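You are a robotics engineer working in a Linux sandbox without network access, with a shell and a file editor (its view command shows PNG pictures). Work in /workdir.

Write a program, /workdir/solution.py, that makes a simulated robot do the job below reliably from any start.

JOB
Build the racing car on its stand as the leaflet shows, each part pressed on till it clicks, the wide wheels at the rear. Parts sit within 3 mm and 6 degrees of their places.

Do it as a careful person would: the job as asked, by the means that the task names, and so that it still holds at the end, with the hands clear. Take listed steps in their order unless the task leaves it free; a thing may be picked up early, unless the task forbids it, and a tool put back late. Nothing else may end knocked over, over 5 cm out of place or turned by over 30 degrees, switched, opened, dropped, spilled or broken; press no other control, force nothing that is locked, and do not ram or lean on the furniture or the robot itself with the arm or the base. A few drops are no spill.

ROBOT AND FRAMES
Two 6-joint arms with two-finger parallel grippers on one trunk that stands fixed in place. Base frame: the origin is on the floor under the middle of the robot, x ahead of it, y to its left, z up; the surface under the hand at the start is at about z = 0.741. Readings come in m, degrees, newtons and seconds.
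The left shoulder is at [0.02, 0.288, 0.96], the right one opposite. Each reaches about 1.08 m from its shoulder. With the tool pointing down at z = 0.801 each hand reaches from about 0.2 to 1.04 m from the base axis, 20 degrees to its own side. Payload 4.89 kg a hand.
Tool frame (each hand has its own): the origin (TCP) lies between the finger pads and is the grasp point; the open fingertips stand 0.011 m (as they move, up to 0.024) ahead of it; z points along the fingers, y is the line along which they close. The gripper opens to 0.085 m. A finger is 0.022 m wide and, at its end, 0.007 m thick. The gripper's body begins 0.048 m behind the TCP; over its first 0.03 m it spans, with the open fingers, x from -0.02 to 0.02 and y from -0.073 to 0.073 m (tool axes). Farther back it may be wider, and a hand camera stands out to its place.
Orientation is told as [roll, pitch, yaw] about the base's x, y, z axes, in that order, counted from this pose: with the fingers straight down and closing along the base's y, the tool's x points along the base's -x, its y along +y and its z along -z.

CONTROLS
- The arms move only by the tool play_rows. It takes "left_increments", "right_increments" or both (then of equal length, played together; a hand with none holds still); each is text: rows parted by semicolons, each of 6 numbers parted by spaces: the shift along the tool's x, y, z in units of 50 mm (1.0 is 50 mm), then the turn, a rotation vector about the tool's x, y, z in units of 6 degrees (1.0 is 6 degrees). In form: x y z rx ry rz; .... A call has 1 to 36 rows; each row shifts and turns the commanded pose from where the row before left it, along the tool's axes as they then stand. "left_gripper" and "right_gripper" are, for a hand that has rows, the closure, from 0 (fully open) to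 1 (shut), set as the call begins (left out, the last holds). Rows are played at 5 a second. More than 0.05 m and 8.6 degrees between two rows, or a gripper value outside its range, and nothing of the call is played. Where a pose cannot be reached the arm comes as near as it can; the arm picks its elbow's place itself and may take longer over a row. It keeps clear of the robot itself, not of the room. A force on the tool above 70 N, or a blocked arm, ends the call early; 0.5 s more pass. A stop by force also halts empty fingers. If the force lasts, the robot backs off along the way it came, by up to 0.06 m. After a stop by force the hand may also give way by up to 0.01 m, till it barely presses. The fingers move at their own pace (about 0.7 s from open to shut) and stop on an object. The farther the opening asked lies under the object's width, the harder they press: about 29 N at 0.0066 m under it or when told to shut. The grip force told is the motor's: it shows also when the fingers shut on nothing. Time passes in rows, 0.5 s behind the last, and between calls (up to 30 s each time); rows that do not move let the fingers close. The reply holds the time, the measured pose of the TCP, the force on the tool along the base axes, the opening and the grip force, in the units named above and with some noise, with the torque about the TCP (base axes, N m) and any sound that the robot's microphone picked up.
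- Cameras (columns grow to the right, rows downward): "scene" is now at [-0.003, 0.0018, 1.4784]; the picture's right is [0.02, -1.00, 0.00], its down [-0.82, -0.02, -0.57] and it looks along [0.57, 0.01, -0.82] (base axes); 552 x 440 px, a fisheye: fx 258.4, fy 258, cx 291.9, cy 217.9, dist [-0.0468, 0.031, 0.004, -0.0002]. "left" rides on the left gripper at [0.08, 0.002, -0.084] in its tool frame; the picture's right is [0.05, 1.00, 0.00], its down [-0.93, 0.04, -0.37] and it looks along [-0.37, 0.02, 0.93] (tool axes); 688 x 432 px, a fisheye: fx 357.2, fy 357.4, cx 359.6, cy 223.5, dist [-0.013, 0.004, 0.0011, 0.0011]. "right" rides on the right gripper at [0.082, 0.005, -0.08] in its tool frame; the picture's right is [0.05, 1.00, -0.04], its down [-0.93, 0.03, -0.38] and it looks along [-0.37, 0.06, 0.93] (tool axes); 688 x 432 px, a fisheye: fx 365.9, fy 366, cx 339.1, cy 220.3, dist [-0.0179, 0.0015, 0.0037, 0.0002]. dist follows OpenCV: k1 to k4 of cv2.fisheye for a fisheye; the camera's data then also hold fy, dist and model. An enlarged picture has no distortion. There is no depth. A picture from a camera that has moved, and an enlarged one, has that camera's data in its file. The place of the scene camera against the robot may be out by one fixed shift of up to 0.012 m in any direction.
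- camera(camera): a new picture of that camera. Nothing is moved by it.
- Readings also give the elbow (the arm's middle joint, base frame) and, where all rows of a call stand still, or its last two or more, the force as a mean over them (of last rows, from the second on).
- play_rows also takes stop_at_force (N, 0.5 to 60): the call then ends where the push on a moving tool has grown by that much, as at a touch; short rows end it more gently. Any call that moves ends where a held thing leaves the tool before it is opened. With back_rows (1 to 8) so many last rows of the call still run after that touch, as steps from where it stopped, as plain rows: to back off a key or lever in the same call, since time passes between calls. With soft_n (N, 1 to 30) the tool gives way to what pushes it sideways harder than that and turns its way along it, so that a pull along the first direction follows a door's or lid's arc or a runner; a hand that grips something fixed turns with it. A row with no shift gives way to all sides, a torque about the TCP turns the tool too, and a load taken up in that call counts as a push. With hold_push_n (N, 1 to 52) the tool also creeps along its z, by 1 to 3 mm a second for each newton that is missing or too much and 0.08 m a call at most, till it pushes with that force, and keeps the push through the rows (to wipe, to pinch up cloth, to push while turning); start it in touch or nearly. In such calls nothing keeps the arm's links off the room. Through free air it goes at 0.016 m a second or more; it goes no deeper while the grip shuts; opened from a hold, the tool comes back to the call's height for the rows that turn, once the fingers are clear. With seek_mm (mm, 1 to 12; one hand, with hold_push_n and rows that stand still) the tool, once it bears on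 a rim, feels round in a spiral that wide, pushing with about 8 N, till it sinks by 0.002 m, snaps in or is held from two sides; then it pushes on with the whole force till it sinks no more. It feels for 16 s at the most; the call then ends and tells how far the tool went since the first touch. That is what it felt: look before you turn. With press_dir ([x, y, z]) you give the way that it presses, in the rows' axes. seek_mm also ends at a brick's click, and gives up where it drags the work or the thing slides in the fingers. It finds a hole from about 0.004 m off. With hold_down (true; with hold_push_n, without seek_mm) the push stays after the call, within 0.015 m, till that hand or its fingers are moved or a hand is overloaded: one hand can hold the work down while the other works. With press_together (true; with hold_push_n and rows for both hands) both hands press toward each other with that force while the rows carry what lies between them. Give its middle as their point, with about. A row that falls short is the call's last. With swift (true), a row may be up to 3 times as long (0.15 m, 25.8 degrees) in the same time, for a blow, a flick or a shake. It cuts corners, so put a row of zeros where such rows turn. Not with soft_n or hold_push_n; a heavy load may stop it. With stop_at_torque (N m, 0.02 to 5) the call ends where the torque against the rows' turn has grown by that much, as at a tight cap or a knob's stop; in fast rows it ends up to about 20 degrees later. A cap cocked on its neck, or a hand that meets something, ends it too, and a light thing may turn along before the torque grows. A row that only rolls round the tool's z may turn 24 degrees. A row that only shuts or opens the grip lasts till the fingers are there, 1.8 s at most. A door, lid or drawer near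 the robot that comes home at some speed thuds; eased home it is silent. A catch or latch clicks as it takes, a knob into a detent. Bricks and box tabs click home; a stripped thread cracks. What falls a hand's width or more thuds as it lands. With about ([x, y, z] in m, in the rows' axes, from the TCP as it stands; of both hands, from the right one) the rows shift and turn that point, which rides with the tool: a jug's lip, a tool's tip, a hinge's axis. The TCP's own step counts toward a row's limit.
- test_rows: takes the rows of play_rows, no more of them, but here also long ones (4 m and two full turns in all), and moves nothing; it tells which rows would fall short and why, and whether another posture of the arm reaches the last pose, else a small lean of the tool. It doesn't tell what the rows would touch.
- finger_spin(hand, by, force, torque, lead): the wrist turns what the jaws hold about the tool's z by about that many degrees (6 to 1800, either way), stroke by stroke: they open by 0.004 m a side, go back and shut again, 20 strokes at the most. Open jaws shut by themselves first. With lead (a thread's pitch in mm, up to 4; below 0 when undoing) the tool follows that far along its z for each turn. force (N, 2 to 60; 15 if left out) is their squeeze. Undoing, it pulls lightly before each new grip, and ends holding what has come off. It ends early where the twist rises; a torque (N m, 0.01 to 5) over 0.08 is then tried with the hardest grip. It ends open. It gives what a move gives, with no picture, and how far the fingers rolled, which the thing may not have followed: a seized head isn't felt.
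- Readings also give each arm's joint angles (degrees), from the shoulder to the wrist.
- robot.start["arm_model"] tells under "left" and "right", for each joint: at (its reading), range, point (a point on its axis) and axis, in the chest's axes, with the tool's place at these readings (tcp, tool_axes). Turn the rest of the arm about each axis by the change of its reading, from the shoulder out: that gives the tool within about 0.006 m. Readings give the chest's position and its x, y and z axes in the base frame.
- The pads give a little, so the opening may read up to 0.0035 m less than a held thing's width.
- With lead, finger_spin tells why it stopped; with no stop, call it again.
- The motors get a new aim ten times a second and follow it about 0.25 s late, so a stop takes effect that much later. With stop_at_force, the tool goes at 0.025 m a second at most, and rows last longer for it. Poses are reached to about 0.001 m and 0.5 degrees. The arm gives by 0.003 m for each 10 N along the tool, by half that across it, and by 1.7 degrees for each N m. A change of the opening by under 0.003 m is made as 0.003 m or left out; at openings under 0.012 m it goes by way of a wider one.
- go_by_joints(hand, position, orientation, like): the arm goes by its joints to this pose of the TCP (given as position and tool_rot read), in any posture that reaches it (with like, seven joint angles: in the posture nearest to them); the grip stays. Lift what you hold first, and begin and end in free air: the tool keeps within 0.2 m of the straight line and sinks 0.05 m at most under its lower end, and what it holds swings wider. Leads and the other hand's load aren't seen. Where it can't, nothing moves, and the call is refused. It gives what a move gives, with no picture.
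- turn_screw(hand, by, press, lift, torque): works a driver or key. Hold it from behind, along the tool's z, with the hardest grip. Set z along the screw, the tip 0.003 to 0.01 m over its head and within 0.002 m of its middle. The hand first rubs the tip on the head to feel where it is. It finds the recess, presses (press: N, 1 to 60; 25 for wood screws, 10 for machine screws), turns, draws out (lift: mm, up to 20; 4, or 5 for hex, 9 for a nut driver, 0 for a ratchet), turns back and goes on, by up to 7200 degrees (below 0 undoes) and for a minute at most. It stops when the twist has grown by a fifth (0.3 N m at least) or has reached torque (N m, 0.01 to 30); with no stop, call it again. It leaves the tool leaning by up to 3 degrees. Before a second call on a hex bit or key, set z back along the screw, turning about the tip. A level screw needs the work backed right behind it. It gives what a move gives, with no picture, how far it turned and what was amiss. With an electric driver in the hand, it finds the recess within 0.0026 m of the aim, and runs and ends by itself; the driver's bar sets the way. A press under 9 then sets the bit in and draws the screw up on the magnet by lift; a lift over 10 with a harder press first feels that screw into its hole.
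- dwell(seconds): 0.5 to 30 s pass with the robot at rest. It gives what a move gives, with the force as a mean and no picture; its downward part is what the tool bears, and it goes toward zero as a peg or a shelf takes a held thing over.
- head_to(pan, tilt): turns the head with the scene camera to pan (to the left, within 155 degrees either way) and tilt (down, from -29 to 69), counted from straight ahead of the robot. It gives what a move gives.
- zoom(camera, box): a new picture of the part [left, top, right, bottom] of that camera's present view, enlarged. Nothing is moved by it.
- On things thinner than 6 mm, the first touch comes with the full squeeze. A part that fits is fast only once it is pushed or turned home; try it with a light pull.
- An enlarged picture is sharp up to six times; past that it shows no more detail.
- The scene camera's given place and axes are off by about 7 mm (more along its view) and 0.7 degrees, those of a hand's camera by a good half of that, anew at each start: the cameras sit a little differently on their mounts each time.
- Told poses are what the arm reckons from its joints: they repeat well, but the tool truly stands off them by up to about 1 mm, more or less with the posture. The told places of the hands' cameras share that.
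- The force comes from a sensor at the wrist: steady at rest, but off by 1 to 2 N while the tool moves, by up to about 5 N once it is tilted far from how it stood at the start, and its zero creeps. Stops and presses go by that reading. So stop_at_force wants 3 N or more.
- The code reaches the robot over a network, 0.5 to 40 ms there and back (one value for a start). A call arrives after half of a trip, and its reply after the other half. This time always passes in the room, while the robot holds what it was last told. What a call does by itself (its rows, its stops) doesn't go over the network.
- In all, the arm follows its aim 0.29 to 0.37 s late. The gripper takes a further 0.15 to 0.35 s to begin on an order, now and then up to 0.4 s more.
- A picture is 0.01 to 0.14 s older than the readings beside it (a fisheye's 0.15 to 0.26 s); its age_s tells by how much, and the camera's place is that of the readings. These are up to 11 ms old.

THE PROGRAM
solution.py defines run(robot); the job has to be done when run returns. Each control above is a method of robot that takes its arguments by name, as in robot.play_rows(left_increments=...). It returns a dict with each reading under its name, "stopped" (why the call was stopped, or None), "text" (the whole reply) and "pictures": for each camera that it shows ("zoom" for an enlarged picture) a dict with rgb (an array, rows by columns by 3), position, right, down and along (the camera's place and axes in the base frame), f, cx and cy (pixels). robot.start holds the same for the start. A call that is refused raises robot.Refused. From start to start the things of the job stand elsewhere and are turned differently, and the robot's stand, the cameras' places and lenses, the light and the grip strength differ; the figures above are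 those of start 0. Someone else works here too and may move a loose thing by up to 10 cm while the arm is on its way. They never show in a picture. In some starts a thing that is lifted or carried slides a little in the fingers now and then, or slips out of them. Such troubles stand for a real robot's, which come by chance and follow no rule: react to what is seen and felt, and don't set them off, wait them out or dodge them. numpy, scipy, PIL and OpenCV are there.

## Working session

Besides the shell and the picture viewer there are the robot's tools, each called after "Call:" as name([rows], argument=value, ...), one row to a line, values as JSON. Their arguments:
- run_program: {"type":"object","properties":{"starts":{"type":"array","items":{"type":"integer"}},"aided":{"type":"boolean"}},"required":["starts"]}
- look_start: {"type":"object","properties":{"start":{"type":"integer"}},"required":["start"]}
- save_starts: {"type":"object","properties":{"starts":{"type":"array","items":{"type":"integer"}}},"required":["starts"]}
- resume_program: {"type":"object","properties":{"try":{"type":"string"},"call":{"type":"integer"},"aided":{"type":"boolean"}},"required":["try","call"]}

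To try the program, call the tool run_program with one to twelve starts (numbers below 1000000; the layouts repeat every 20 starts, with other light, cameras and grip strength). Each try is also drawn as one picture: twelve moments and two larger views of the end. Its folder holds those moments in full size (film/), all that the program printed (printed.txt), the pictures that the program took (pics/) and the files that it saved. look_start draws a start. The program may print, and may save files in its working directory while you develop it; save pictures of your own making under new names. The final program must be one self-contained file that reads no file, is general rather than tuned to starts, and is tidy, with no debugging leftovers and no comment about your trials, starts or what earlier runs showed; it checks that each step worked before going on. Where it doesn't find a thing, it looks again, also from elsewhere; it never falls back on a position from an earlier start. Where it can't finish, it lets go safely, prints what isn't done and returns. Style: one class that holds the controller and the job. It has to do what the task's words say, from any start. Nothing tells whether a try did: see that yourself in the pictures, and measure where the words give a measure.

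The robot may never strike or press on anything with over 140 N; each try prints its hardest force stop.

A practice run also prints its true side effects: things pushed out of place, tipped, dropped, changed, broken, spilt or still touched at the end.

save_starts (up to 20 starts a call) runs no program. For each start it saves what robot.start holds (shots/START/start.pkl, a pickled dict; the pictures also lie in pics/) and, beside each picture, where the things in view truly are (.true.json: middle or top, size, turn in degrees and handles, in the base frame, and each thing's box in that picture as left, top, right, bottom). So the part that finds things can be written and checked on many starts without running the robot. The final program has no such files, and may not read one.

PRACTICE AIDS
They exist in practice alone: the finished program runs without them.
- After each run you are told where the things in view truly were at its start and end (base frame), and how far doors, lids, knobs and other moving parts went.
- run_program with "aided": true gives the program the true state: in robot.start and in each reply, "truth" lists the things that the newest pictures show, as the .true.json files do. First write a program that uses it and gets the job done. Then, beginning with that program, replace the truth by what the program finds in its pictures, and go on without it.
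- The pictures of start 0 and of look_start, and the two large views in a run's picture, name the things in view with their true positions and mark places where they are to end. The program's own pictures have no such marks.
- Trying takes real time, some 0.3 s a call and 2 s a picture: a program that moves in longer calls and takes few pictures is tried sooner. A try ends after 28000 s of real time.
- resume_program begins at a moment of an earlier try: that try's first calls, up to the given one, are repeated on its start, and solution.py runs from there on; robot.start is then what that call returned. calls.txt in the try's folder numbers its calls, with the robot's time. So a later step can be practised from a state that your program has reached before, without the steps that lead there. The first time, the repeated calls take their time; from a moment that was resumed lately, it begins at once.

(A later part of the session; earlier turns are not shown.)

```bash
cd /workdir && cat src/g_job.py
```

```text
    # ------------------------------------------------------------ planning

    def cost_at(self, hand, pose, openings, cloud, other=None):
        """What it costs to have the hand there, with its fingers at each of the openings."""
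        cost = self.effort(hand, pose, other)
        if np.isfinite(cost):
            room = min(self.room(pose, opening, cloud) for opening in openings)
            cost += tightness(room) if room > 1 else np.inf
        return cost

    def plan(self, part, start, goals, ignored, extra=lambda *_: 0):
        """The easiest way to take a part to one of the goals, which differ in place and yaw only."""
        @lru_cache(maxsize=None)
        def reaching(hand, flip, k):
            poses = np.array(goals) @ grips.poses[k] @ FLIPS[flip]
            each = ways + [self.effort(hand, pose) for pose in poses]
            more = extra(hand, poses[0], grips.widths[k]) if np.isfinite(each.min()) else 0
            return each + more, ways + more

        @lru_cache(maxsize=None)
        def placing(hand, flip, first, k):
            (bounds, more), width, best = reaching(hand, flip, first), grips.widths[k], (np.inf, 0)
            for j in bounds.argsort():
                if bounds[j] + 0.5 < best[0]:
                    pose = goals[j] @ grips.poses[k] @ FLIPS[flip]
                    best = min(best, (more[j] + self.cost_at(hand, pose, [width, width + 6], there), j))
            return best

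        grips = part.grips = part.grips or grips_of(part)
        there = self.cloud(part, *ignored)
        here = np.vstack([there, carry(start, part.model.coarse)])
        ways = norm((np.array(goals) - start)[:, :3, 3], axis=1) / 100
        at_goal, choices = grips.costs + strain(grips, goals[0], self.heights), []
        for pose in start @ part.twins:
            costs = at_goal + strain(grips, pose, self.heights)
            choices += [(costs, pose, rows[cheapest(costs[rows], 30)], rows[at_goal[rows].argmin()])
                        for rows in grips.families if np.isfinite(costs[rows].min())]
        choices.sort(key=lambda choice: choice[0][choice[2][0]])
        move, least = None, np.inf
        for (costs, pose, rows, first), hand, flip in product(choices, SIDE, (0, 1)):
            if costs[rows[0]] + 1 >= least:
                break
            bound = 0.5 + self.effort(hand, pose @ grips.poses[first] @ FLIPS[flip])
            for k in rows:
                if (costs[k] + bound >= least
                        or costs[k] + bound + reaching(hand, flip, first)[0].min() >= least):
                    break
                grip, width = grips.poses[k] @ FLIPS[flip], grips.widths[k]
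                cost, opening = min((costs[k] + self.cost_at(hand, pose @ grip, [wider], here), wider)
                                    for wider in (width + 14, width + 8))
                more, j = placing(hand, flip, first, k) if cost < least else (0, 0)
                if cost + more < least:
                    least = cost + more
                    move = Record(part=part, hand=hand, grip=grip, width=width, opening=opening,
                                  start=pose, goal=goals[j], mounts=False, cost=least)
        return move

    def backing(self, wheel, car, hand, pose, cloud):
        """The cost and pose of the other hand as it backs the axle's far end against this one."""
        end = wheel.seat[:3, 3] * [1, -1, 1]
        outer = HUB_FACE * self.scale
        if any(part.mounted and norm(part.seat[:3, 3] - end) < 1 for part in self.parts):
            outer = 2 * abs(end[1]) - outer
        way = (car @ wheel.seat)[:3, 2]
        cloud = np.vstack([cloud, carry(pose, gripper(60).coarse)])
        least, best = np.inf, None
        for pusher in pushers(carry(car, end * [1, 0, 1]) - outer * way, way):
            cost = 2 * slant(pusher) ** 2
            if cost + 0.5 < least:
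                cost += self.cost_at(OTHER[hand], frame(-6 * way) @ pusher, [0], cloud, pose)
                if cost < least:
                    least, best = cost, pusher
        return least, best

    def plan_pushing(self, part, car, cloud):
        """For each hand that it takes, where shut fingers push a part home, and which way."""
        seat = car @ part.seat
        spot, side = (0 * Z, Z) if part.round else (PUSH_AT, seat[:3, 1])
        top = part.model.cloud[norm((part.model.cloud - spot)[:, :2], axis=1) < 9, 2].max()
        pushes, least, way = None, np.inf, -seat[:3, 2]
        for pose, hand in product(pushers(carry(seat, spot + top * Z), way, side), SIDE):
            cost = 4 * slant(pose) ** 2 + self.cost_at(hand, frame(-8 * way) @ pose, [0], cloud)
            choice = {hand: (pose, way)}
            if part.round:
                more, other = np.inf, None
                if cost + 1.5 < least:
                    more, other = self.backing(part, car, hand, pose, cloud)
                cost, choice[OTHER[hand]] = cost + more, (other, -way)
            if cost < least:
                pushes, least = choice, cost
        return pushes

    def plan_mounting(self, part, ignored, start=None):
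        def extra(hand, pose, width):
            if slant(pose) > (50 if part.round else 32) * DEG:
                return np.inf
            if not part.round:
                return 25 * slant(pose) ** 2
            return (self.cost_at(hand, frame(15 * seat[:3, 2]) @ pose, [width], cloud)
                    + self.backing(part, self.car.pose, hand, pose, cloud)[0])

        seat, cloud = self.car.pose @ part.seat, self.cloud(part, *ignored)
        loose = self.cloud(part, self.car, *ignored)[len(self.bumps):]
        if min(gap(part.model, seat @ frame(height * Z), loose) for height in (0, 15)) < 3:
            return None
        move = self.plan(part, part.pose if start is None else start, [seat], ignored, extra)
        if move:
            move.mounts = True
        return move

    def free_places(self, part, needed):
        """Bare places on the board, well within reach and out of the way, to put a part down."""
        points = grid(self.board.pose, self.board.half - part.model.radius - 15, 15).reshape(-1, 3)
        taken = np.vstack([self.cloud(part), *(carry(n.pose, n.model.coarse) for n in needed)])
        taken = KDTree(taken[self.heights(taken) < 90, :2])
        room = taken.query(points[:, :2])[0] - part.model.radius
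        reach = norm(points - shoulder(nearer_hand(middle(part))), axis=1)
        from_car = norm(points - middle(self.car), axis=1)
        cost = (norm(points - middle(part), axis=1) + 3 * np.maximum(reach - 780, 0)
                + 4 * np.maximum(250 - from_car, 0) + 10 * np.maximum(40 - room, 0)
                + np.where(room > 8, 0, np.inf))
        places = []
        while len(places) < 3 and np.isfinite(cost.min()):
            places.append(points[cost.argmin()])
            cost[norm(points - places[-1], axis=1) < 80] = np.inf
        return places

    def plan_put_down(self, part, ignored, needed=()):
        """A way to put a part down in the clear, so that it can be mounted or set upright next."""
        def leads_on(goal, count):
            if needed or count > 1:
                return True
            if count:
                return self.plan(part, goal, goals[0], [])
            return self.plan_mounting(part, self.parts, goal)

        part.grips = part.grips or grips_of(part)
        counts, places = turnovers(part), self.free_places(part, needed)
        goals = [[frame(place) @ turn(angle * DEG * Z) @ lie
                  for place in places for angle in range(0, 360, 45)] for lie in part.lies]
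        for index in counts.argsort(kind='stable'):
            choices = goals[index]
            while choices and (move := self.plan(part, part.pose, choices, ignored)):
                if leads_on(move.goal, counts[index]):
                    return move
                choices = [goal for goal in choices if goal is not move.goal]
        return None

    def plan_shifting(self, car, ignored):
        """A way to set the car down nearby, where the hands can work on all that is left."""
        def cost(pose):
            x, y, _ = pose[:3, 3]
            return change(pose) + 3 * max(x - 740, 0) + 2 * max(abs(y) - 120, 0)

        def change(pose):
            return norm(step_of(inv(car.pose) @ pose) * [1, 1, 1, 90, 90, 90])

        cloud, fixed = self.cloud(car, *ignored), self.cloud(car, *self.parts)
        places = grid(self.board.pose, self.board.half - 50, 15).reshape(-1, 3)
        poses = [frame(place, car.pose[:3, :3]) @ turn(angle * DEG * Z)
                 for place in places for angle in range(-90, 91, 15)]
        foot = car.model.coarse[car.model.coarse[:, 2] < 5]
        for pose in sorted(poses, key=cost)[:1500]:
            if (change(pose) > 25 and self.heights(carry(pose, 1.2 * foot)).max() < 8
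                    and gap(car.model, pose, cloud) > 8):
                around = np.vstack([fixed, carry(pose, car.model.coarse)])
                if all(part.mounted or self.plan_pushing(part, pose, around) for part in self.parts):
                    return self.plan(car, car.pose, [pose], ignored)
        return None

    def next_move(self, part):
        """The move that mounts a part, or else the one that has to come first."""
        attempts = [(self.plan_put_down, part)]
        if (part.pose @ part.twins)[:, 2, :3].dot(part.lies[0][2, :3]).max() > np.cos(50 * DEG):
            attempts.insert(0, (self.plan_mounting, part))
        if not (self.plan_pushing(part, self.car.pose, self.cloud(*self.parts))
                and self.plan_mounting(part, self.parts, self.car.pose @ part.seat)):
            attempts.insert(0, (self.plan_shifting, self.car))
        for planner, thing in attempts:
            move = planner(thing, []) or self.make_room(planner, thing)
            if move:
                return move
        raise RuntimeError('there is no way to take it')

    def make_room(self, planner, thing):
        """The move that takes away the loose part that most hinders a plan."""
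        others = self.things(thing, self.car, *self.leaflet)
        wish = others and planner(thing, others)
        if not wish:
            return None
        hand, placed = gripper(round(wish.opening)), wish.goal @ wish.grip
        needed = [body(hand, wish.start @ wish.grip), body(hand, placed), body(thing.model, wish.goal)]
        if wish.mounts and thing.round:
            _, pusher = self.backing(thing, self.car.pose, wish.hand, placed, self.cloud(*self.parts))
            needed += [body(n.model, frame(15 * wish.goal[:3, 2]) @ n.pose) for n in needed[1:]]
            needed += [] if pusher is None else [body(gripper(0), pusher)]
        nearest = min(others, key=lambda other: min(
            gap(n.model, n.pose, carry(other.pose, other.model.coarse), 100) for n in needed))
        return self.plan_put_down(nearest, [], needed)

    # ------------------------------------------------------------ handling

    def pick(self, move):
        """Takes the part, after a last look from just over it."""
        hand, part, back = move.hand, move.part, frame(-way_out(move) * Z)
        self.go(hand, move.start @ move.grip @ back, move.opening)
        view = self.look(hand, middle(part), part.model.radius + 15)
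        seen = body(part.model, move.start, freedom(3, 0.1, 0.3, 5))
        fit([view], [seen], FINE, self.things(part))
        if seen.match < 0.3:
            raise RuntimeError('it is no longer where it lay')
        part.pose, goal = seen.pose, seen.pose @ move.grip
        self.settle(hand, goal @ back, 1.2)
        self.settle(hand, goal, point=fingertip(move.width) * Z)
        self.open_to(hand, move.width - 10, wait=2)
        move.grip = inv(part.pose) @ self.tool(hand)
        if abs(self.width(hand) - move.width + 1) > 4.5:
            self.let_go(move)
            raise RuntimeError('the fingers did not close on it as meant')
        self.held[hand] = move
        self.shift(hand, 14 * Z, 5, rest=1)
        self.check_hold(hand)

    def let_go(self, move):
        """Opens the fingers a little and draws them off the part."""
        move.part.pose, self.held[move.hand] = self.tool(move.hand) @ inv(move.grip), None
        self.open_to(move.hand, max(move.width, self.width(move.hand)) + 6, wait=1)
        self.shift(move.hand, -way_out(move) * self.tool(move.hand)[:3, 2], 6, rest=1)

    def put_down(self, move):
        self.go(move.hand, frame(16 * Z) @ move.goal @ move.grip)
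        self.sight(move, middle(body(move.part.model, move.goal)))
        self.settle(move.hand, frame(15 * Z) @ move.goal @ move.grip, 2)
        self.shift(move.hand, -22 * Z, 0.8, rest=2, stop_at_force=4)
        self.check_hold(move.hand)
        self.let_go(move)

    def sight(self, move, target):
        """Measures how the part sits in the fingers, in which it may have slid; gives the picture."""
        tool = self.tool(move.hand)
        pose, model = tool @ inv(move.grip), move.part.model
        view = self.look(move.hand, (carry(pose, model.middle) + target) / 2, 70)
        trials = [body(model, pose, freedom(0.3, tilt=1), tool[:3, :3], bonus=0.06)]
        for slide in (0 * Z, -4 * Z, -9 * Z, 5 * tool[:3, 0], -5 * tool[:3, 0]):
            trials.append(body(model, frame(slide) @ pose, SLIDING, tool[:3, :3], bonus=0.0))
        for trial in trials:
            fit([view], [trial], FINE, self.things())
        held = max(trials, key=lambda trial: trial.match + trial.bonus)
        move.grip, move.match = inv(held.pose) @ tool, held.match
        view.screens.append(held)
        return view

    def line_up(self, move, height):
        """Holds the part that far off its seat, by pictures that show both it and the car."""
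        hand, part = move.hand, move.part

        def goal(lift):
            return frame(lift * Z) @ self.car.pose @ part.seat @ frame(height * Z) @ move.grip

        def car_in_sight():
            view = self.sight(move, (self.car.pose @ part.seat)[:3, 3])
            if move.match < 0.25:
                raise RuntimeError('it sits askew in the fingers')
            return self.check_car([view])

        self.go(hand, goal(28))
        if not car_in_sight():
            self.locate_car(hand)
            if not np.isfinite(self.cost_at(hand, goal(0), [move.width], self.cloud())):
                raise RuntimeError('the car stands elsewhere now')
            self.go(hand, goal(28))
            car_in_sight()
        self.settle(hand, goal(28), 1)
        self.settle(hand, goal(0), 1)
        if part.round:
            cost, pose = self.backing(part, self.car.pose, hand, goal(0), self.cloud())
            if not np.isfinite(cost):
                raise RuntimeError('the other hand cannot back the axle')
            self.bear_on(OTHER[hand], pose, (self.car.pose @ part.seat)[:3, 2], 1)
        if not car_in_sight():
            raise RuntimeError('the car was lost from sight')
        self.settle(hand, goal(0), point=carry(inv(move.grip), part.model.cloud[:, 2].min() * Z))

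    def bear_on(self, hand, pose, way, distance):
        """Brings shut fingers to that distance from where they are to push on the car."""
        over, car = frame(25 * Z - 12 * way) @ pose, self.car.pose
        self.travel(hand, over, 0)
        if not self.check_car([self.look(hand, pose[:3, 3] + 30 * way, 90)]):
            self.car.pose = car
        pose = self.car.pose @ inv(car) @ pose
        self.settle(hand, frame(-(distance + 6) * way) @ pose, 1.2)
        self.settle(hand, frame(-distance * way) @ pose)

    def mount(self, move):
        """Sets the held part on its pegs, or its pin in the hub, and presses it home."""
        hand, part = move.hand, move.part
        height = 13 if part.round else 10
        self.line_up(move, height)
        seat, start = self.car.pose @ part.seat, self.tool(hand)
        ways = {hand: -seat[:3, 2], **({OTHER[hand]: seat[:3, 2]} if part.round else {})}
        self.clicked = False
        for offset in FEELING:
            self.settle(hand, frame(seat[:3, :2] @ offset) @ start)
            self.shift(hand, (height + 6) * ways[hand], 0.8, rest=2, stop_at_force=6)
            self.check_hold(hand)
            sunk = (self.tool(hand) - start)[:3, 3] @ ways[hand]
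            if self.clicked or sunk > (7.5 if part.round else 5.8):
                break
            self.shift(hand, -sunk * ways[hand], 2, rest=2)
        else:
            raise RuntimeError('it did not find its seat')
        self.press(ways)
        if part.round:
            self.shift(OTHER[hand], 6 * ways[hand], 3, rest=1)
        self.let_go(move)
        part.pose = seat @ frame(1.3 * Z)
        if self.clicked:
            self.attach(part)

    def push_home(self, part):
        """Presses a part that already rests in its seat, with shut fingers."""
        pushes = self.plan_pushing(part, self.car.pose, self.cloud(part))
        if not pushes:
            raise RuntimeError('the fingers cannot get at it')
        for hand in SIDE:
            self.park(hand)
        for hand, (pose, way) in pushes.items():
            self.bear_on(hand, pose, way, 1 if hand != next(iter(pushes)) else 8)
        hand, (_, way) = next(iter(pushes.items()))
        self.clicked = False
        self.shift(hand, 22 * way, 0.8, rest=2, stop_at_force=6)
        self.press({hand: way for hand, (_, way) in pushes.items()})
        for hand, (_, way) in pushes.items():
            self.shift(hand, -8 * way, 3, rest=1)
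        if not self.clicked:
            raise RuntimeError('it did not click')
        self.attach(part)

    def press(self, ways):
        """Pushes each hand straight along its way, ever harder, till it clicks; then eases off."""
        def step(shifts):
            return self.play({hand: line(self.tool(hand), shifts[hand], 2) for hand in ways}, rest=2)

        zeros = {hand: self.force(hand) for hand in ways}
        starts = {hand: self.tool(hand)[:3, 3] for hand in ways}
        aims, shifts = dict(starts), {}
        for force in range(12, 61, 6):
            sunk = sum((self.tool(hand)[:3, 3] - starts[hand]) @ way for hand, way in ways.items())
            if self.clicked or sunk > 3.5:
                break
            for hand, way in ways.items():
                missing = self.force(hand) - zeros[hand] + force * way
                shifts[hand] = 0.12 * missing + 0.25 * (missing @ way) * way
                aims[hand] = aims[hand] + shifts[hand]
            if step(shifts):
                return
        step({hand: self.tool(hand)[:3, 3] - aims[hand] for hand in ways})

    def attach(self, part):
        """Makes a part that has clicked a piece of the car's model."""
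        part.mounted = True
        self.car.pieces = self.car.pieces + [
            solid(p.paint, carry(part.seat, p.points * self.scale) / self.scale, p.rounding, p.seen)
            for p in part.pieces]
        self.car.model, self.car.grips = shape(self.car.pieces, self.scale), None

    def free_hands(self):
        """Draws the hands back from whatever went wrong and puts down what they hold."""
        for hand in sorted(SIDE, key=lambda hand: self.held[hand] is not None):
            move, tool = self.held[hand], self.tool(hand)
            if move:
                move.goal = move.start
                self.put_down(move)
            elif self.room(tool, self.width(hand), self.cloud()) < 14:
                self.shift(hand, -35 * tool[:3, 2], 6, rest=1)

    # ------------------------------------------------------------ the steps

    def get_ready(self):
        for hand in SIDE:
            self.park(hand)
        self.find_board()
        for hand in SIDE:
            self.calibrate(hand)
        self.car = part_of('chassis', self.scale)
        self.survey()

    def advance(self, part):
        """Takes the next step toward having a part on the car."""
        self.locate(part)
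        if in_seat(part, self.car.pose @ part.seat):
            self.push_home(part)
            return
        move = self.next_move(part)
        self.pick(move)
        if move.mounts:
            self.mount(move)
        else:
            self.put_down(move)
            if move.part is self.car:
                self.locate_car(move.hand)

    def choose_nearer(self, part):
        """Of two like parts, takes the one that lies nearer to the seat."""
        for other in self.things(part, self.car, *self.leaflet):
            if other.name == part.name and part.pose is not None:
                seat = (self.car.pose @ part.seat)[:3, 3]
                if norm(middle(other) - seat) < norm(middle(part) - seat):
                    part.pose, other.pose = other.pose, part.pose

    def build_in(self, part):
        """Works on a part till it has clicked, starting afresh when something goes wrong."""
        self.choose_nearer(part)
        troubled = False
        for _ in range(12):
            try:
                if troubled:
                    self.free_hands()
                troubled = False
                self.advance(part)
            except (RuntimeError, self.robot.Refused) as error:
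                troubled = True
                print(f'{part.name}: {error}')
            if part.mounted:
                return
        raise RuntimeError(f'the {part.name} could not be put on')

    def run(self):
        self.get_ready()
        for part in self.parts:
            self.build_in(part)
        for hand in SIDE:
            self.park(hand)


def run(robot):
    CarBuilder(robot).run()
```

```bash
cd /workdir && cat src/d_arm.py src/e_motion.py
```

```text
# ---------------------------------------------------------------- arms

SIDE = {'left': 1, 'right': -1}
OTHER = {'left': 'right', 'right': 'left'}
UPPER_ARM, FOREARM, WRIST_ASIDE, WRIST_ALONG, TOOL_LENGTH = 425.0, 392.0, 134.0, 100.0, 242.0
TOOL_DOWN = np.diag([-1.0, 1.0, -1.0])


def shoulder(hand):
    return np.array([60.0, 420.0 * SIDE[hand], 960.0])


def nearer_hand(place):
    return 'left' if place[1] > 0 else 'right'


def wrist_axes(hand, place, way):
    """The wrist's middle, the arm's azimuth and the axis of the last joint but one."""
    wrist = place - TOOL_LENGTH * way
    dx, dy, _ = wrist - shoulder(hand)
    azimuth = np.arctan2(dy, dx) + SIDE[hand] * np.arcsin(min(1, WRIST_ASIDE / np.hypot(dx, dy)))
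    return wrist, azimuth, unit(np.cross(way, heading(azimuth + np.pi / 2)))


def posture(hand, pose):
    """How the arm stands with its tool at this pose, and whether it can."""
    way = pose[:3, 2]
    wrist, azimuth, axis = wrist_axes(hand, pose[:3, 3], way)
    out, aside = heading(azimuth), heading(azimuth + np.pi / 2)
    knuckle = wrist - WRIST_ALONG * axis - shoulder(hand)
    span = np.hypot(knuckle @ out, knuckle[2])
    bend = np.arccos(np.clip((span ** 2 - UPPER_ARM ** 2 - FOREARM ** 2)
                             / (2 * UPPER_ARM * FOREARM), -1, 1))
    lean = (np.arctan2(knuckle @ out, knuckle[2])
            - np.arctan2(FOREARM * np.sin(bend), UPPER_ARM + FOREARM * np.cos(bend)))
    roll = np.arctan2(-axis @ pose[:3, 1], -axis @ pose[:3, 0])
    inward = -SIDE[hand] * aside
    elbow = shoulder(hand) + UPPER_ARM * (np.sin(lean) * out + np.cos(lean) * Z)
    knuckle = knuckle + shoulder(hand)
    chain = [shoulder(hand) + 138 * inward, elbow + 138 * inward, elbow,
             knuckle - 145 * inward, knuckle, wrist, wrist - 25 * way, pose[:3, 3] - 100 * way]
    fine = (18 * DEG < bend < 150 * DEG and -60 * DEG < lean < 100 * DEG
            and abs(way @ aside) < np.sin(66 * DEG) and abs(roll) < 170 * DEG)
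    return Record(fine=fine, roll=roll, bend=bend, chain=np.array(chain))


def rolled(hand, place, way, roll):
    """The tool's pose from its place, its direction and the last joint's angle."""
    back = -wrist_axes(hand, place, way)[2]
    return frame(place, np.array([back, np.cross(way, back), way]).T) @ turn(-roll * Z)


def between(hand, start, goal, stride=45.0):
    """Poses along a straight line that never wind the wrist past its end."""
    rolls = posture(hand, start).roll, posture(hand, goal).roll
    count = max(1, int(np.ceil(norm(goal[:3, 3] - start[:3, 3]) / stride)),
                int(np.ceil(abs(rolls[1] - rolls[0]) / (8 * DEG))))
    while True:
        poses = []
        for share in np.linspace(0, 1, count + 1):
            blend = (1 - share) * start + share * goal
            roll = (1 - share) * rolls[0] + share * rolls[1]
            poses.append(rolled(hand, blend[:3, 3], unit(blend[:3, 2]), roll))
        widest = max(norm(turn_of(inv(a) @ b)) for a, b in zip(poses, poses[1:]))
        if widest < 8.4 * DEG or count > 150:
            return poses[1:]
        count = int(np.ceil(count * widest / (8 * DEG)))


def through(hand, corners, stride):
    return [pose for a, b in zip(corners, corners[1:]) for pose in between(hand, a, b, stride)]


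def arms_apart(hand, pose, other):
    """The least distance between the two arms' centre lines."""
    chains = posture(hand, pose).chain, posture(OTHER[hand], other).chain
    return cdist(*[np.linspace(c[:-1], c[1:], 9).reshape(-1, 3) for c in chains]).min()


def slant(poses):
    """How far tools lean from straight down."""
    return np.arccos(np.clip(-poses[..., 2, 2], -1, 1))


def line(start, shift, stride):
    count = max(1, int(np.ceil(norm(shift) / stride)))
    return [frame(shift * k / count) @ start for k in range(1, count + 1)]


# ---------------------------------------------------------------- grips

PAD = 11.0
FLIPS = np.eye(4), turn(np.pi * Z)
PUSH_AT = np.array([-2.0, 0.0, 0.0])
SLIDING = np.array([2, 0.3, 2, DEG, 8 * DEG, DEG, 1e-5])  # how a part can move between the pads
FEELING = [(0, 0)] + [radius * heading(angle * DEG)[:2] for radius in (1.7, 3.0)
                      for angle in (0, 180, 90, 270, 45, 225, 135, 315)]


def cover(aside, behind):
    """How securely a pad covers points that lie aside of its middle and behind its tip: 0 to 1."""
    outside = np.hypot(np.maximum(abs(aside) - (PAD - 5), 0), np.maximum(5 - behind, 0))
    return np.maximum(1 - outside / 5, 0) * (behind < 36)


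def grips_of(part):
    """The ways to hold a part: tool poses in its frame, fingertip corners, widths and costs.

    The grips of one family differ only by a small shift.
    """
    aside, deep = np.mgrid[-10:11:1, -9:19:1.5].reshape(2, -1, 1)
    grips = []
    for family, (jaw, angle) in enumerate(product(part.jaws, range(0, 360, 15))):
        axis, centre, width, cost = jaw
        way = carry(turn(angle * DEG * axis), across(axis)[0])
        base = frame(centre, np.c_[np.cross(axis, way), axis, way])
        x, y, z = carry(inv(base), part.model.cloud).T
        faces = [abs(side * y - width / 2) < 1.3 for side in (-1, 1)]
        touch = np.minimum(*[cover(x[face] - aside, deep - z[face]).sum(1) for face in faces])
        proud = (abs(y) > width / 2 + 1.2) & (abs(y) < width / 2 + 20)
        blocked = ((abs(x[proud] - aside) < PAD + 1.5) & (z[proud] < deep + 1.5)).any(1)
        corners = np.array([(k * x, s * (width / 2 + 9), z) for k in (-1, 1) for s in (-1, 1)
                            for x, z in [(PAD - 2.5, 0), (PAD, -2.5)]])
        for k in np.flatnonzero((touch > 1) & ~blocked):
            tip = base @ frame([aside[k, 0], 0, deep[k, 0]])
            grips.append((tip @ frame(-fingertip(width - 2) * Z), carry(tip, corners), width,
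                          cost + 17 / np.sqrt(min(touch[k], 60)) + 0.15 * abs(aside[k, 0])
                          + 0.06 * abs(deep[k, 0] - 10.5), family))
    poses, corners, widths, costs, families = map(np.array, zip(*grips))
    return Record(poses=poses, corners=corners, widths=widths, costs=costs,
                  families=[np.flatnonzero(families == family) for family in np.unique(families)])


def strain(grips, pose, heights):
    """What each grip costs on a part at this pose, by its slant and its room over the ground."""
    leaning, room = slant(pose @ grips.poses), heights(carry(pose, grips.corners)).min(1)
    return np.where((leaning < 62 * DEG) & (room > 1.3), 6 * leaning ** 2 + tightness(room), np.inf)


def cheapest(costs, count):
    """Indices of the finite costs in rising order, thinned out more and more as they rise."""
    finite = np.isfinite(costs).sum()
    ranks = np.unique((np.arange(count) / count) ** 2 * finite // 1).astype(int)[:finite]
    return costs.argsort(kind='stable')[ranks]


def tightness(room):
    return 5 / np.maximum(room, 0.1)


def turnovers(part):
    """For each way that a part lies, how often it must be put down to stand upright."""
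    usable = np.array([np.isfinite(strain(part.grips, lie, lambda p: p[..., 2]))
                       for lie in part.lies])
    counts = np.r_[0, np.full(len(usable) - 1, np.inf)]
    for _ in usable:
        counts = np.minimum(counts, np.where(usable @ usable.T, counts + 1, np.inf).min(1))
    return counts


def way_out(move):
    """How far the hand must draw back from its grip to be clear of the part."""
    return fingertip(move.width) - carry(inv(move.grip), move.part.model.rim)[:, 2].min() + 14


def pushers(point, way, side=Z):
    """Poses in which shut fingers, leaning toward the side, bear on a point with a rounded corner."""
    if side[2] > 0.5:
        angles = product((0, 20, -20, 40, -40), (82, 68, 50))
    else:
        angles = [(0, 0), *product((0, 180), (15, 30))]
    poses = []
    for swing, lean in angles:
        upright = frame(point - 4.7 * way, np.c_[side, np.cross(way, side), way])
        corner = frame([-6.25 * (lean > 0), 0, 4.7 - fingertip(0)])
        poses += [upright @ turn(swing * DEG * Z) @ turn(-lean * DEG * Y) @ corner @ flip
                  for flip in FLIPS]
    return sorted(poses, key=slant)


def in_seat(part, seat):
    """Whether a part rests on its pegs or in its hub, needing only a push."""
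    off = min((step_of(inv(seat) @ part.pose @ twin) for twin in part.twins),
              key=lambda step: norm(step[3:]))
    return norm(off[:2]) < 2.5 and abs(off[2]) < 5.5 and norm(off[3:5 if part.round else 6]) < 8 * DEG


# ---------------------------------------------------------------- the job

class CarBuilder:
    """Finds the kit and presses its parts onto the chassis in the leaflet's order.

    A step that didn't work raises RuntimeError; the part is then looked for and tried anew.
    """

    def __init__(self, robot):
        self.robot, self.state = robot, robot.start
        self.lenses = robot.start['pictures']
        self.mounts = {hand: inv(self.tool(hand)) @ camera_pose(self.lenses[hand]) for hand in SIDE}
        self.corrections = dict.fromkeys(SIDE, np.eye(4))
        self.held = dict.fromkeys(SIDE)
        self.ground_hues = {}
        self.board = self.car = None
        self.parts, self.leaflet, self.bumps = [], [], np.zeros((0, 3))
        self.scale, self.clicked = 0.96, False

    # ------------------------------------------------------------ readings and rows

    def tool(self, hand):
        turned = Rotation.from_euler('xyz', self.state[f'{hand}_tool_rot'], degrees=True)
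        return frame(1000 * np.array(self.state[f'{hand}_position']), turned.as_matrix() @ TOOL_DOWN)

    def width(self, hand):
        return 1000 * self.state[f'{hand}_gripper_width']

    def force(self, hand):
        return np.array(self.state[f'{hand}_ft_force'])

    def play(self, paths, rest=0, openings=(), **options):
        """Leads each hand through its poses, and tells whether the move was stopped."""
        count, rows = max(map(len, paths.values())) + rest, {}
        for hand, path in paths.items():
            poses = [self.tool(hand), *path]
            poses += poses[-1:] * (count - len(path))
            steps = [step_of(inv(a) @ b) / np.repeat([50, 6 * DEG], 3)
                     for a, b in zip(poses, poses[1:])]
            rows[hand] = [' '.join(f'{value:.5f}' for value in step) for step in steps]
        for hand in openings:
            options[f'{hand}_gripper'] = float(np.clip(1 - openings[hand] / OPEN, 0, 1))
        for first in range(0, count, 36):
            orders = {f'{hand}_increments': '; '.join(rows[hand][first:first + 36]) for hand in rows}
            self.state = self.robot.play_rows(**orders, **options)
            sounds = self.state['text'].partition('heard:')[2].partition('\n')[0]
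            self.clicked |= 'snap' in sounds or 'click' in sounds
            if self.state['stopped']:
                return True
        return False

    def open_to(self, hand, opening, wait=0):
        rows = 3 + wait + int(abs(opening - self.width(hand)) / 20)
        self.play({hand: []}, rows, {hand: opening})

    def shift(self, hand, shift, stride, **options):
        return self.play({hand: line(self.tool(hand), shift, stride)}, **options)

    def settle(self, hand, goal, tolerance=0.6, point=0 * Z):
        """Goes the short way to a pose, so that this point of the tool's frame comes out right.

        The motors' aim moves in whole millimetres, so the corrections do too.
        """
        for count in range(5):
            start = self.tool(hand)
            askew = norm(turn_of(inv(start) @ goal)) > (0.5 + 0.2 * count + 0.1 * tolerance) * DEG
            turned = frame(start[:3, 3], goal[:3, :3]) if askew else start
            miss = carry(goal, point) - carry(turned, point)
            if not askew and abs(miss).max() < tolerance + 0.05 * count:
                return
            step = step_of(inv(start) @ frame(miss.round()) @ turned)
            shares = np.linspace(0, 1, 2 + int(max(norm(miss) / 4, norm(step[3:]) / 0.08)))[1:]
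            stopped = self.play({hand: [start @ nudge(share * step) for share in shares]}, rest=2,
                                stop_at_force=6)
            self.check_hold(hand)
            if stopped:
                if norm(carry(goal, point) - carry(self.tool(hand), point)) > 2.5:
                    raise RuntimeError('the hand met something')
                return
        if norm(miss) > tolerance + 1.5:
            raise RuntimeError('the hand fell short of its pose')

    def check_hold(self, hand):
        held = self.held[hand]
        if held and self.width(hand) < held.width - min(6, held.width / 2):
            held.part.pose, self.held[hand] = self.tool(hand) @ inv(held.grip), None
            self.forget(held.part)
            raise RuntimeError('it slipped out of the fingers')

    # ------------------------------------------------------------ keeping clear

    def things(self, *but):
        """All that stands at a known place."""
        but += tuple(held.part for held in self.held.values() if held)
        loose = [part for part in self.parts if not part.mounted]
        return [thing for thing in [*self.leaflet, self.car, *loose]
                if thing and thing.pose is not None and not any(thing is b for b in but)]

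    def cloud(self, *but):
        return np.vstack([self.bumps] + [carry(t.pose, t.model.coarse) for t in self.things(*but)])

    def heights(self, points):
        """How far points lie above the board or the table."""
        local = carry(inv(self.board.pose), points)
        return local[..., 2] + BOARD_THICKNESS * (abs(local[..., :2]) > self.board.half + 7).any(-1)

    def clearance(self, model, pose, cloud):
        return min(gap(model, pose, cloud), self.heights(carry(pose, model.rim)).min())

    def room(self, pose, opening, cloud):
        """How much room a hand has at this pose."""
        return self.clearance(gripper(round(min(opening, OPEN))), pose, cloud)

    def parking(self, hand):
        return frame([400, 380 * SIDE[hand], 1060], TOOL_DOWN)

    def effort(self, hand, pose, other=None):
        """How awkward a pose is for the arm; infinite if it is out of reach or unsafe."""
        arm = posture(hand, pose)
        if not arm.fine:
            return np.inf
        wrist = carry(inv(self.board.pose), arm.chain[3:6])
        apart = arms_apart(hand, pose, self.parking(OTHER[hand]) if other is None else other)
        beyond = (abs(wrist[:, 1]) > self.board.half[1] + 150) & (abs(arm.chain[3:6, 1]) > 460)
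        if (apart < 125 or wrist[:, 2].min() < 80 or wrist[:, 0].max() > self.board.half[0] + 150
                or beyond.any() or any(gap(t.model, t.pose, arm.chain[3:6], 70) < 70 for t in self.leaflet)):
            return np.inf
        return (25 * DEG / arm.bend) ** 2 + (arm.roll / (150 * DEG)) ** 4 + (170 / apart) ** 4

    def route(self, hand, goal, opening):
        """Two poses, over the hand and over its goal, and any detour, with a clear way between."""
        start, other, held = self.tool(hand), self.tool(OTHER[hand]), self.held[hand]
        cloud = np.vstack([self.cloud(), carry(other, gripper(OPEN).coarse)])
        apart = min(130, *(arms_apart(hand, pose, other) - 15 for pose in (start, goal)))

        def clear(pose):
            if held and self.clearance(held.part.model, pose @ inv(held.grip), cloud) < 12:
                return False
            return self.room(pose, opening, cloud) > 14 and arms_apart(hand, pose, other) > apart

        for lift, detour in sorted(product(range(0, 300, 15), (0, 120, 240)), key=sum):
            level = min(start[2, 3], goal[2, 3]) + lift
            corners = [frame(max(0, level - pose[2, 3]) * Z) @ pose for pose in (start, goal)]
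            if detour:
                farther = max(corners, key=lambda pose: pose[0, 3])
                corners.insert(1, frame(detour * SIDE[hand] * Y) @ farther)
            if not self.board or all(map(clear, corners + through(hand, corners, 15))):
                return corners
        return [frame(max(0, self.board.pose[2, 3] + 200 - pose[2, 3]) * Z) @ pose
                for pose in (start, goal)]

    def travel(self, hand, goal, opening=None):
        """Takes a hand to a pose by the lowest way that is clear."""
        corners = self.route(hand, goal, max(opening or 0, self.width(hand)))
        rise, sink = (corners[0] - self.tool(hand))[:3, 3], (goal - corners[-1])[:3, 3]
        stride = 18 if self.held[hand] else 40
        stopped = (rise.any() and self.shift(hand, rise, stride, rest=1)
                   or self.play({hand: through(hand, [self.tool(hand), *corners[1:]], stride)}, 3,
                                {} if opening is None else {hand: opening}))
        self.check_hold(hand)
        if stopped:
            raise RuntimeError('the hand was stopped on its way')
        if sink.any():
            self.settle(hand, frame((self.tool(hand) - goal)[2, 3] * Z) @ goal, 2)
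        self.settle(hand, goal, 6)

    def park(self, hand):
        if norm(step_of(inv(self.tool(hand)) @ self.parking(hand))) > 10:
            self.travel(hand, self.parking(hand))

    def go(self, hand, goal, opening=None):
        self.park(OTHER[hand])
        self.travel(hand, goal, opening)
```

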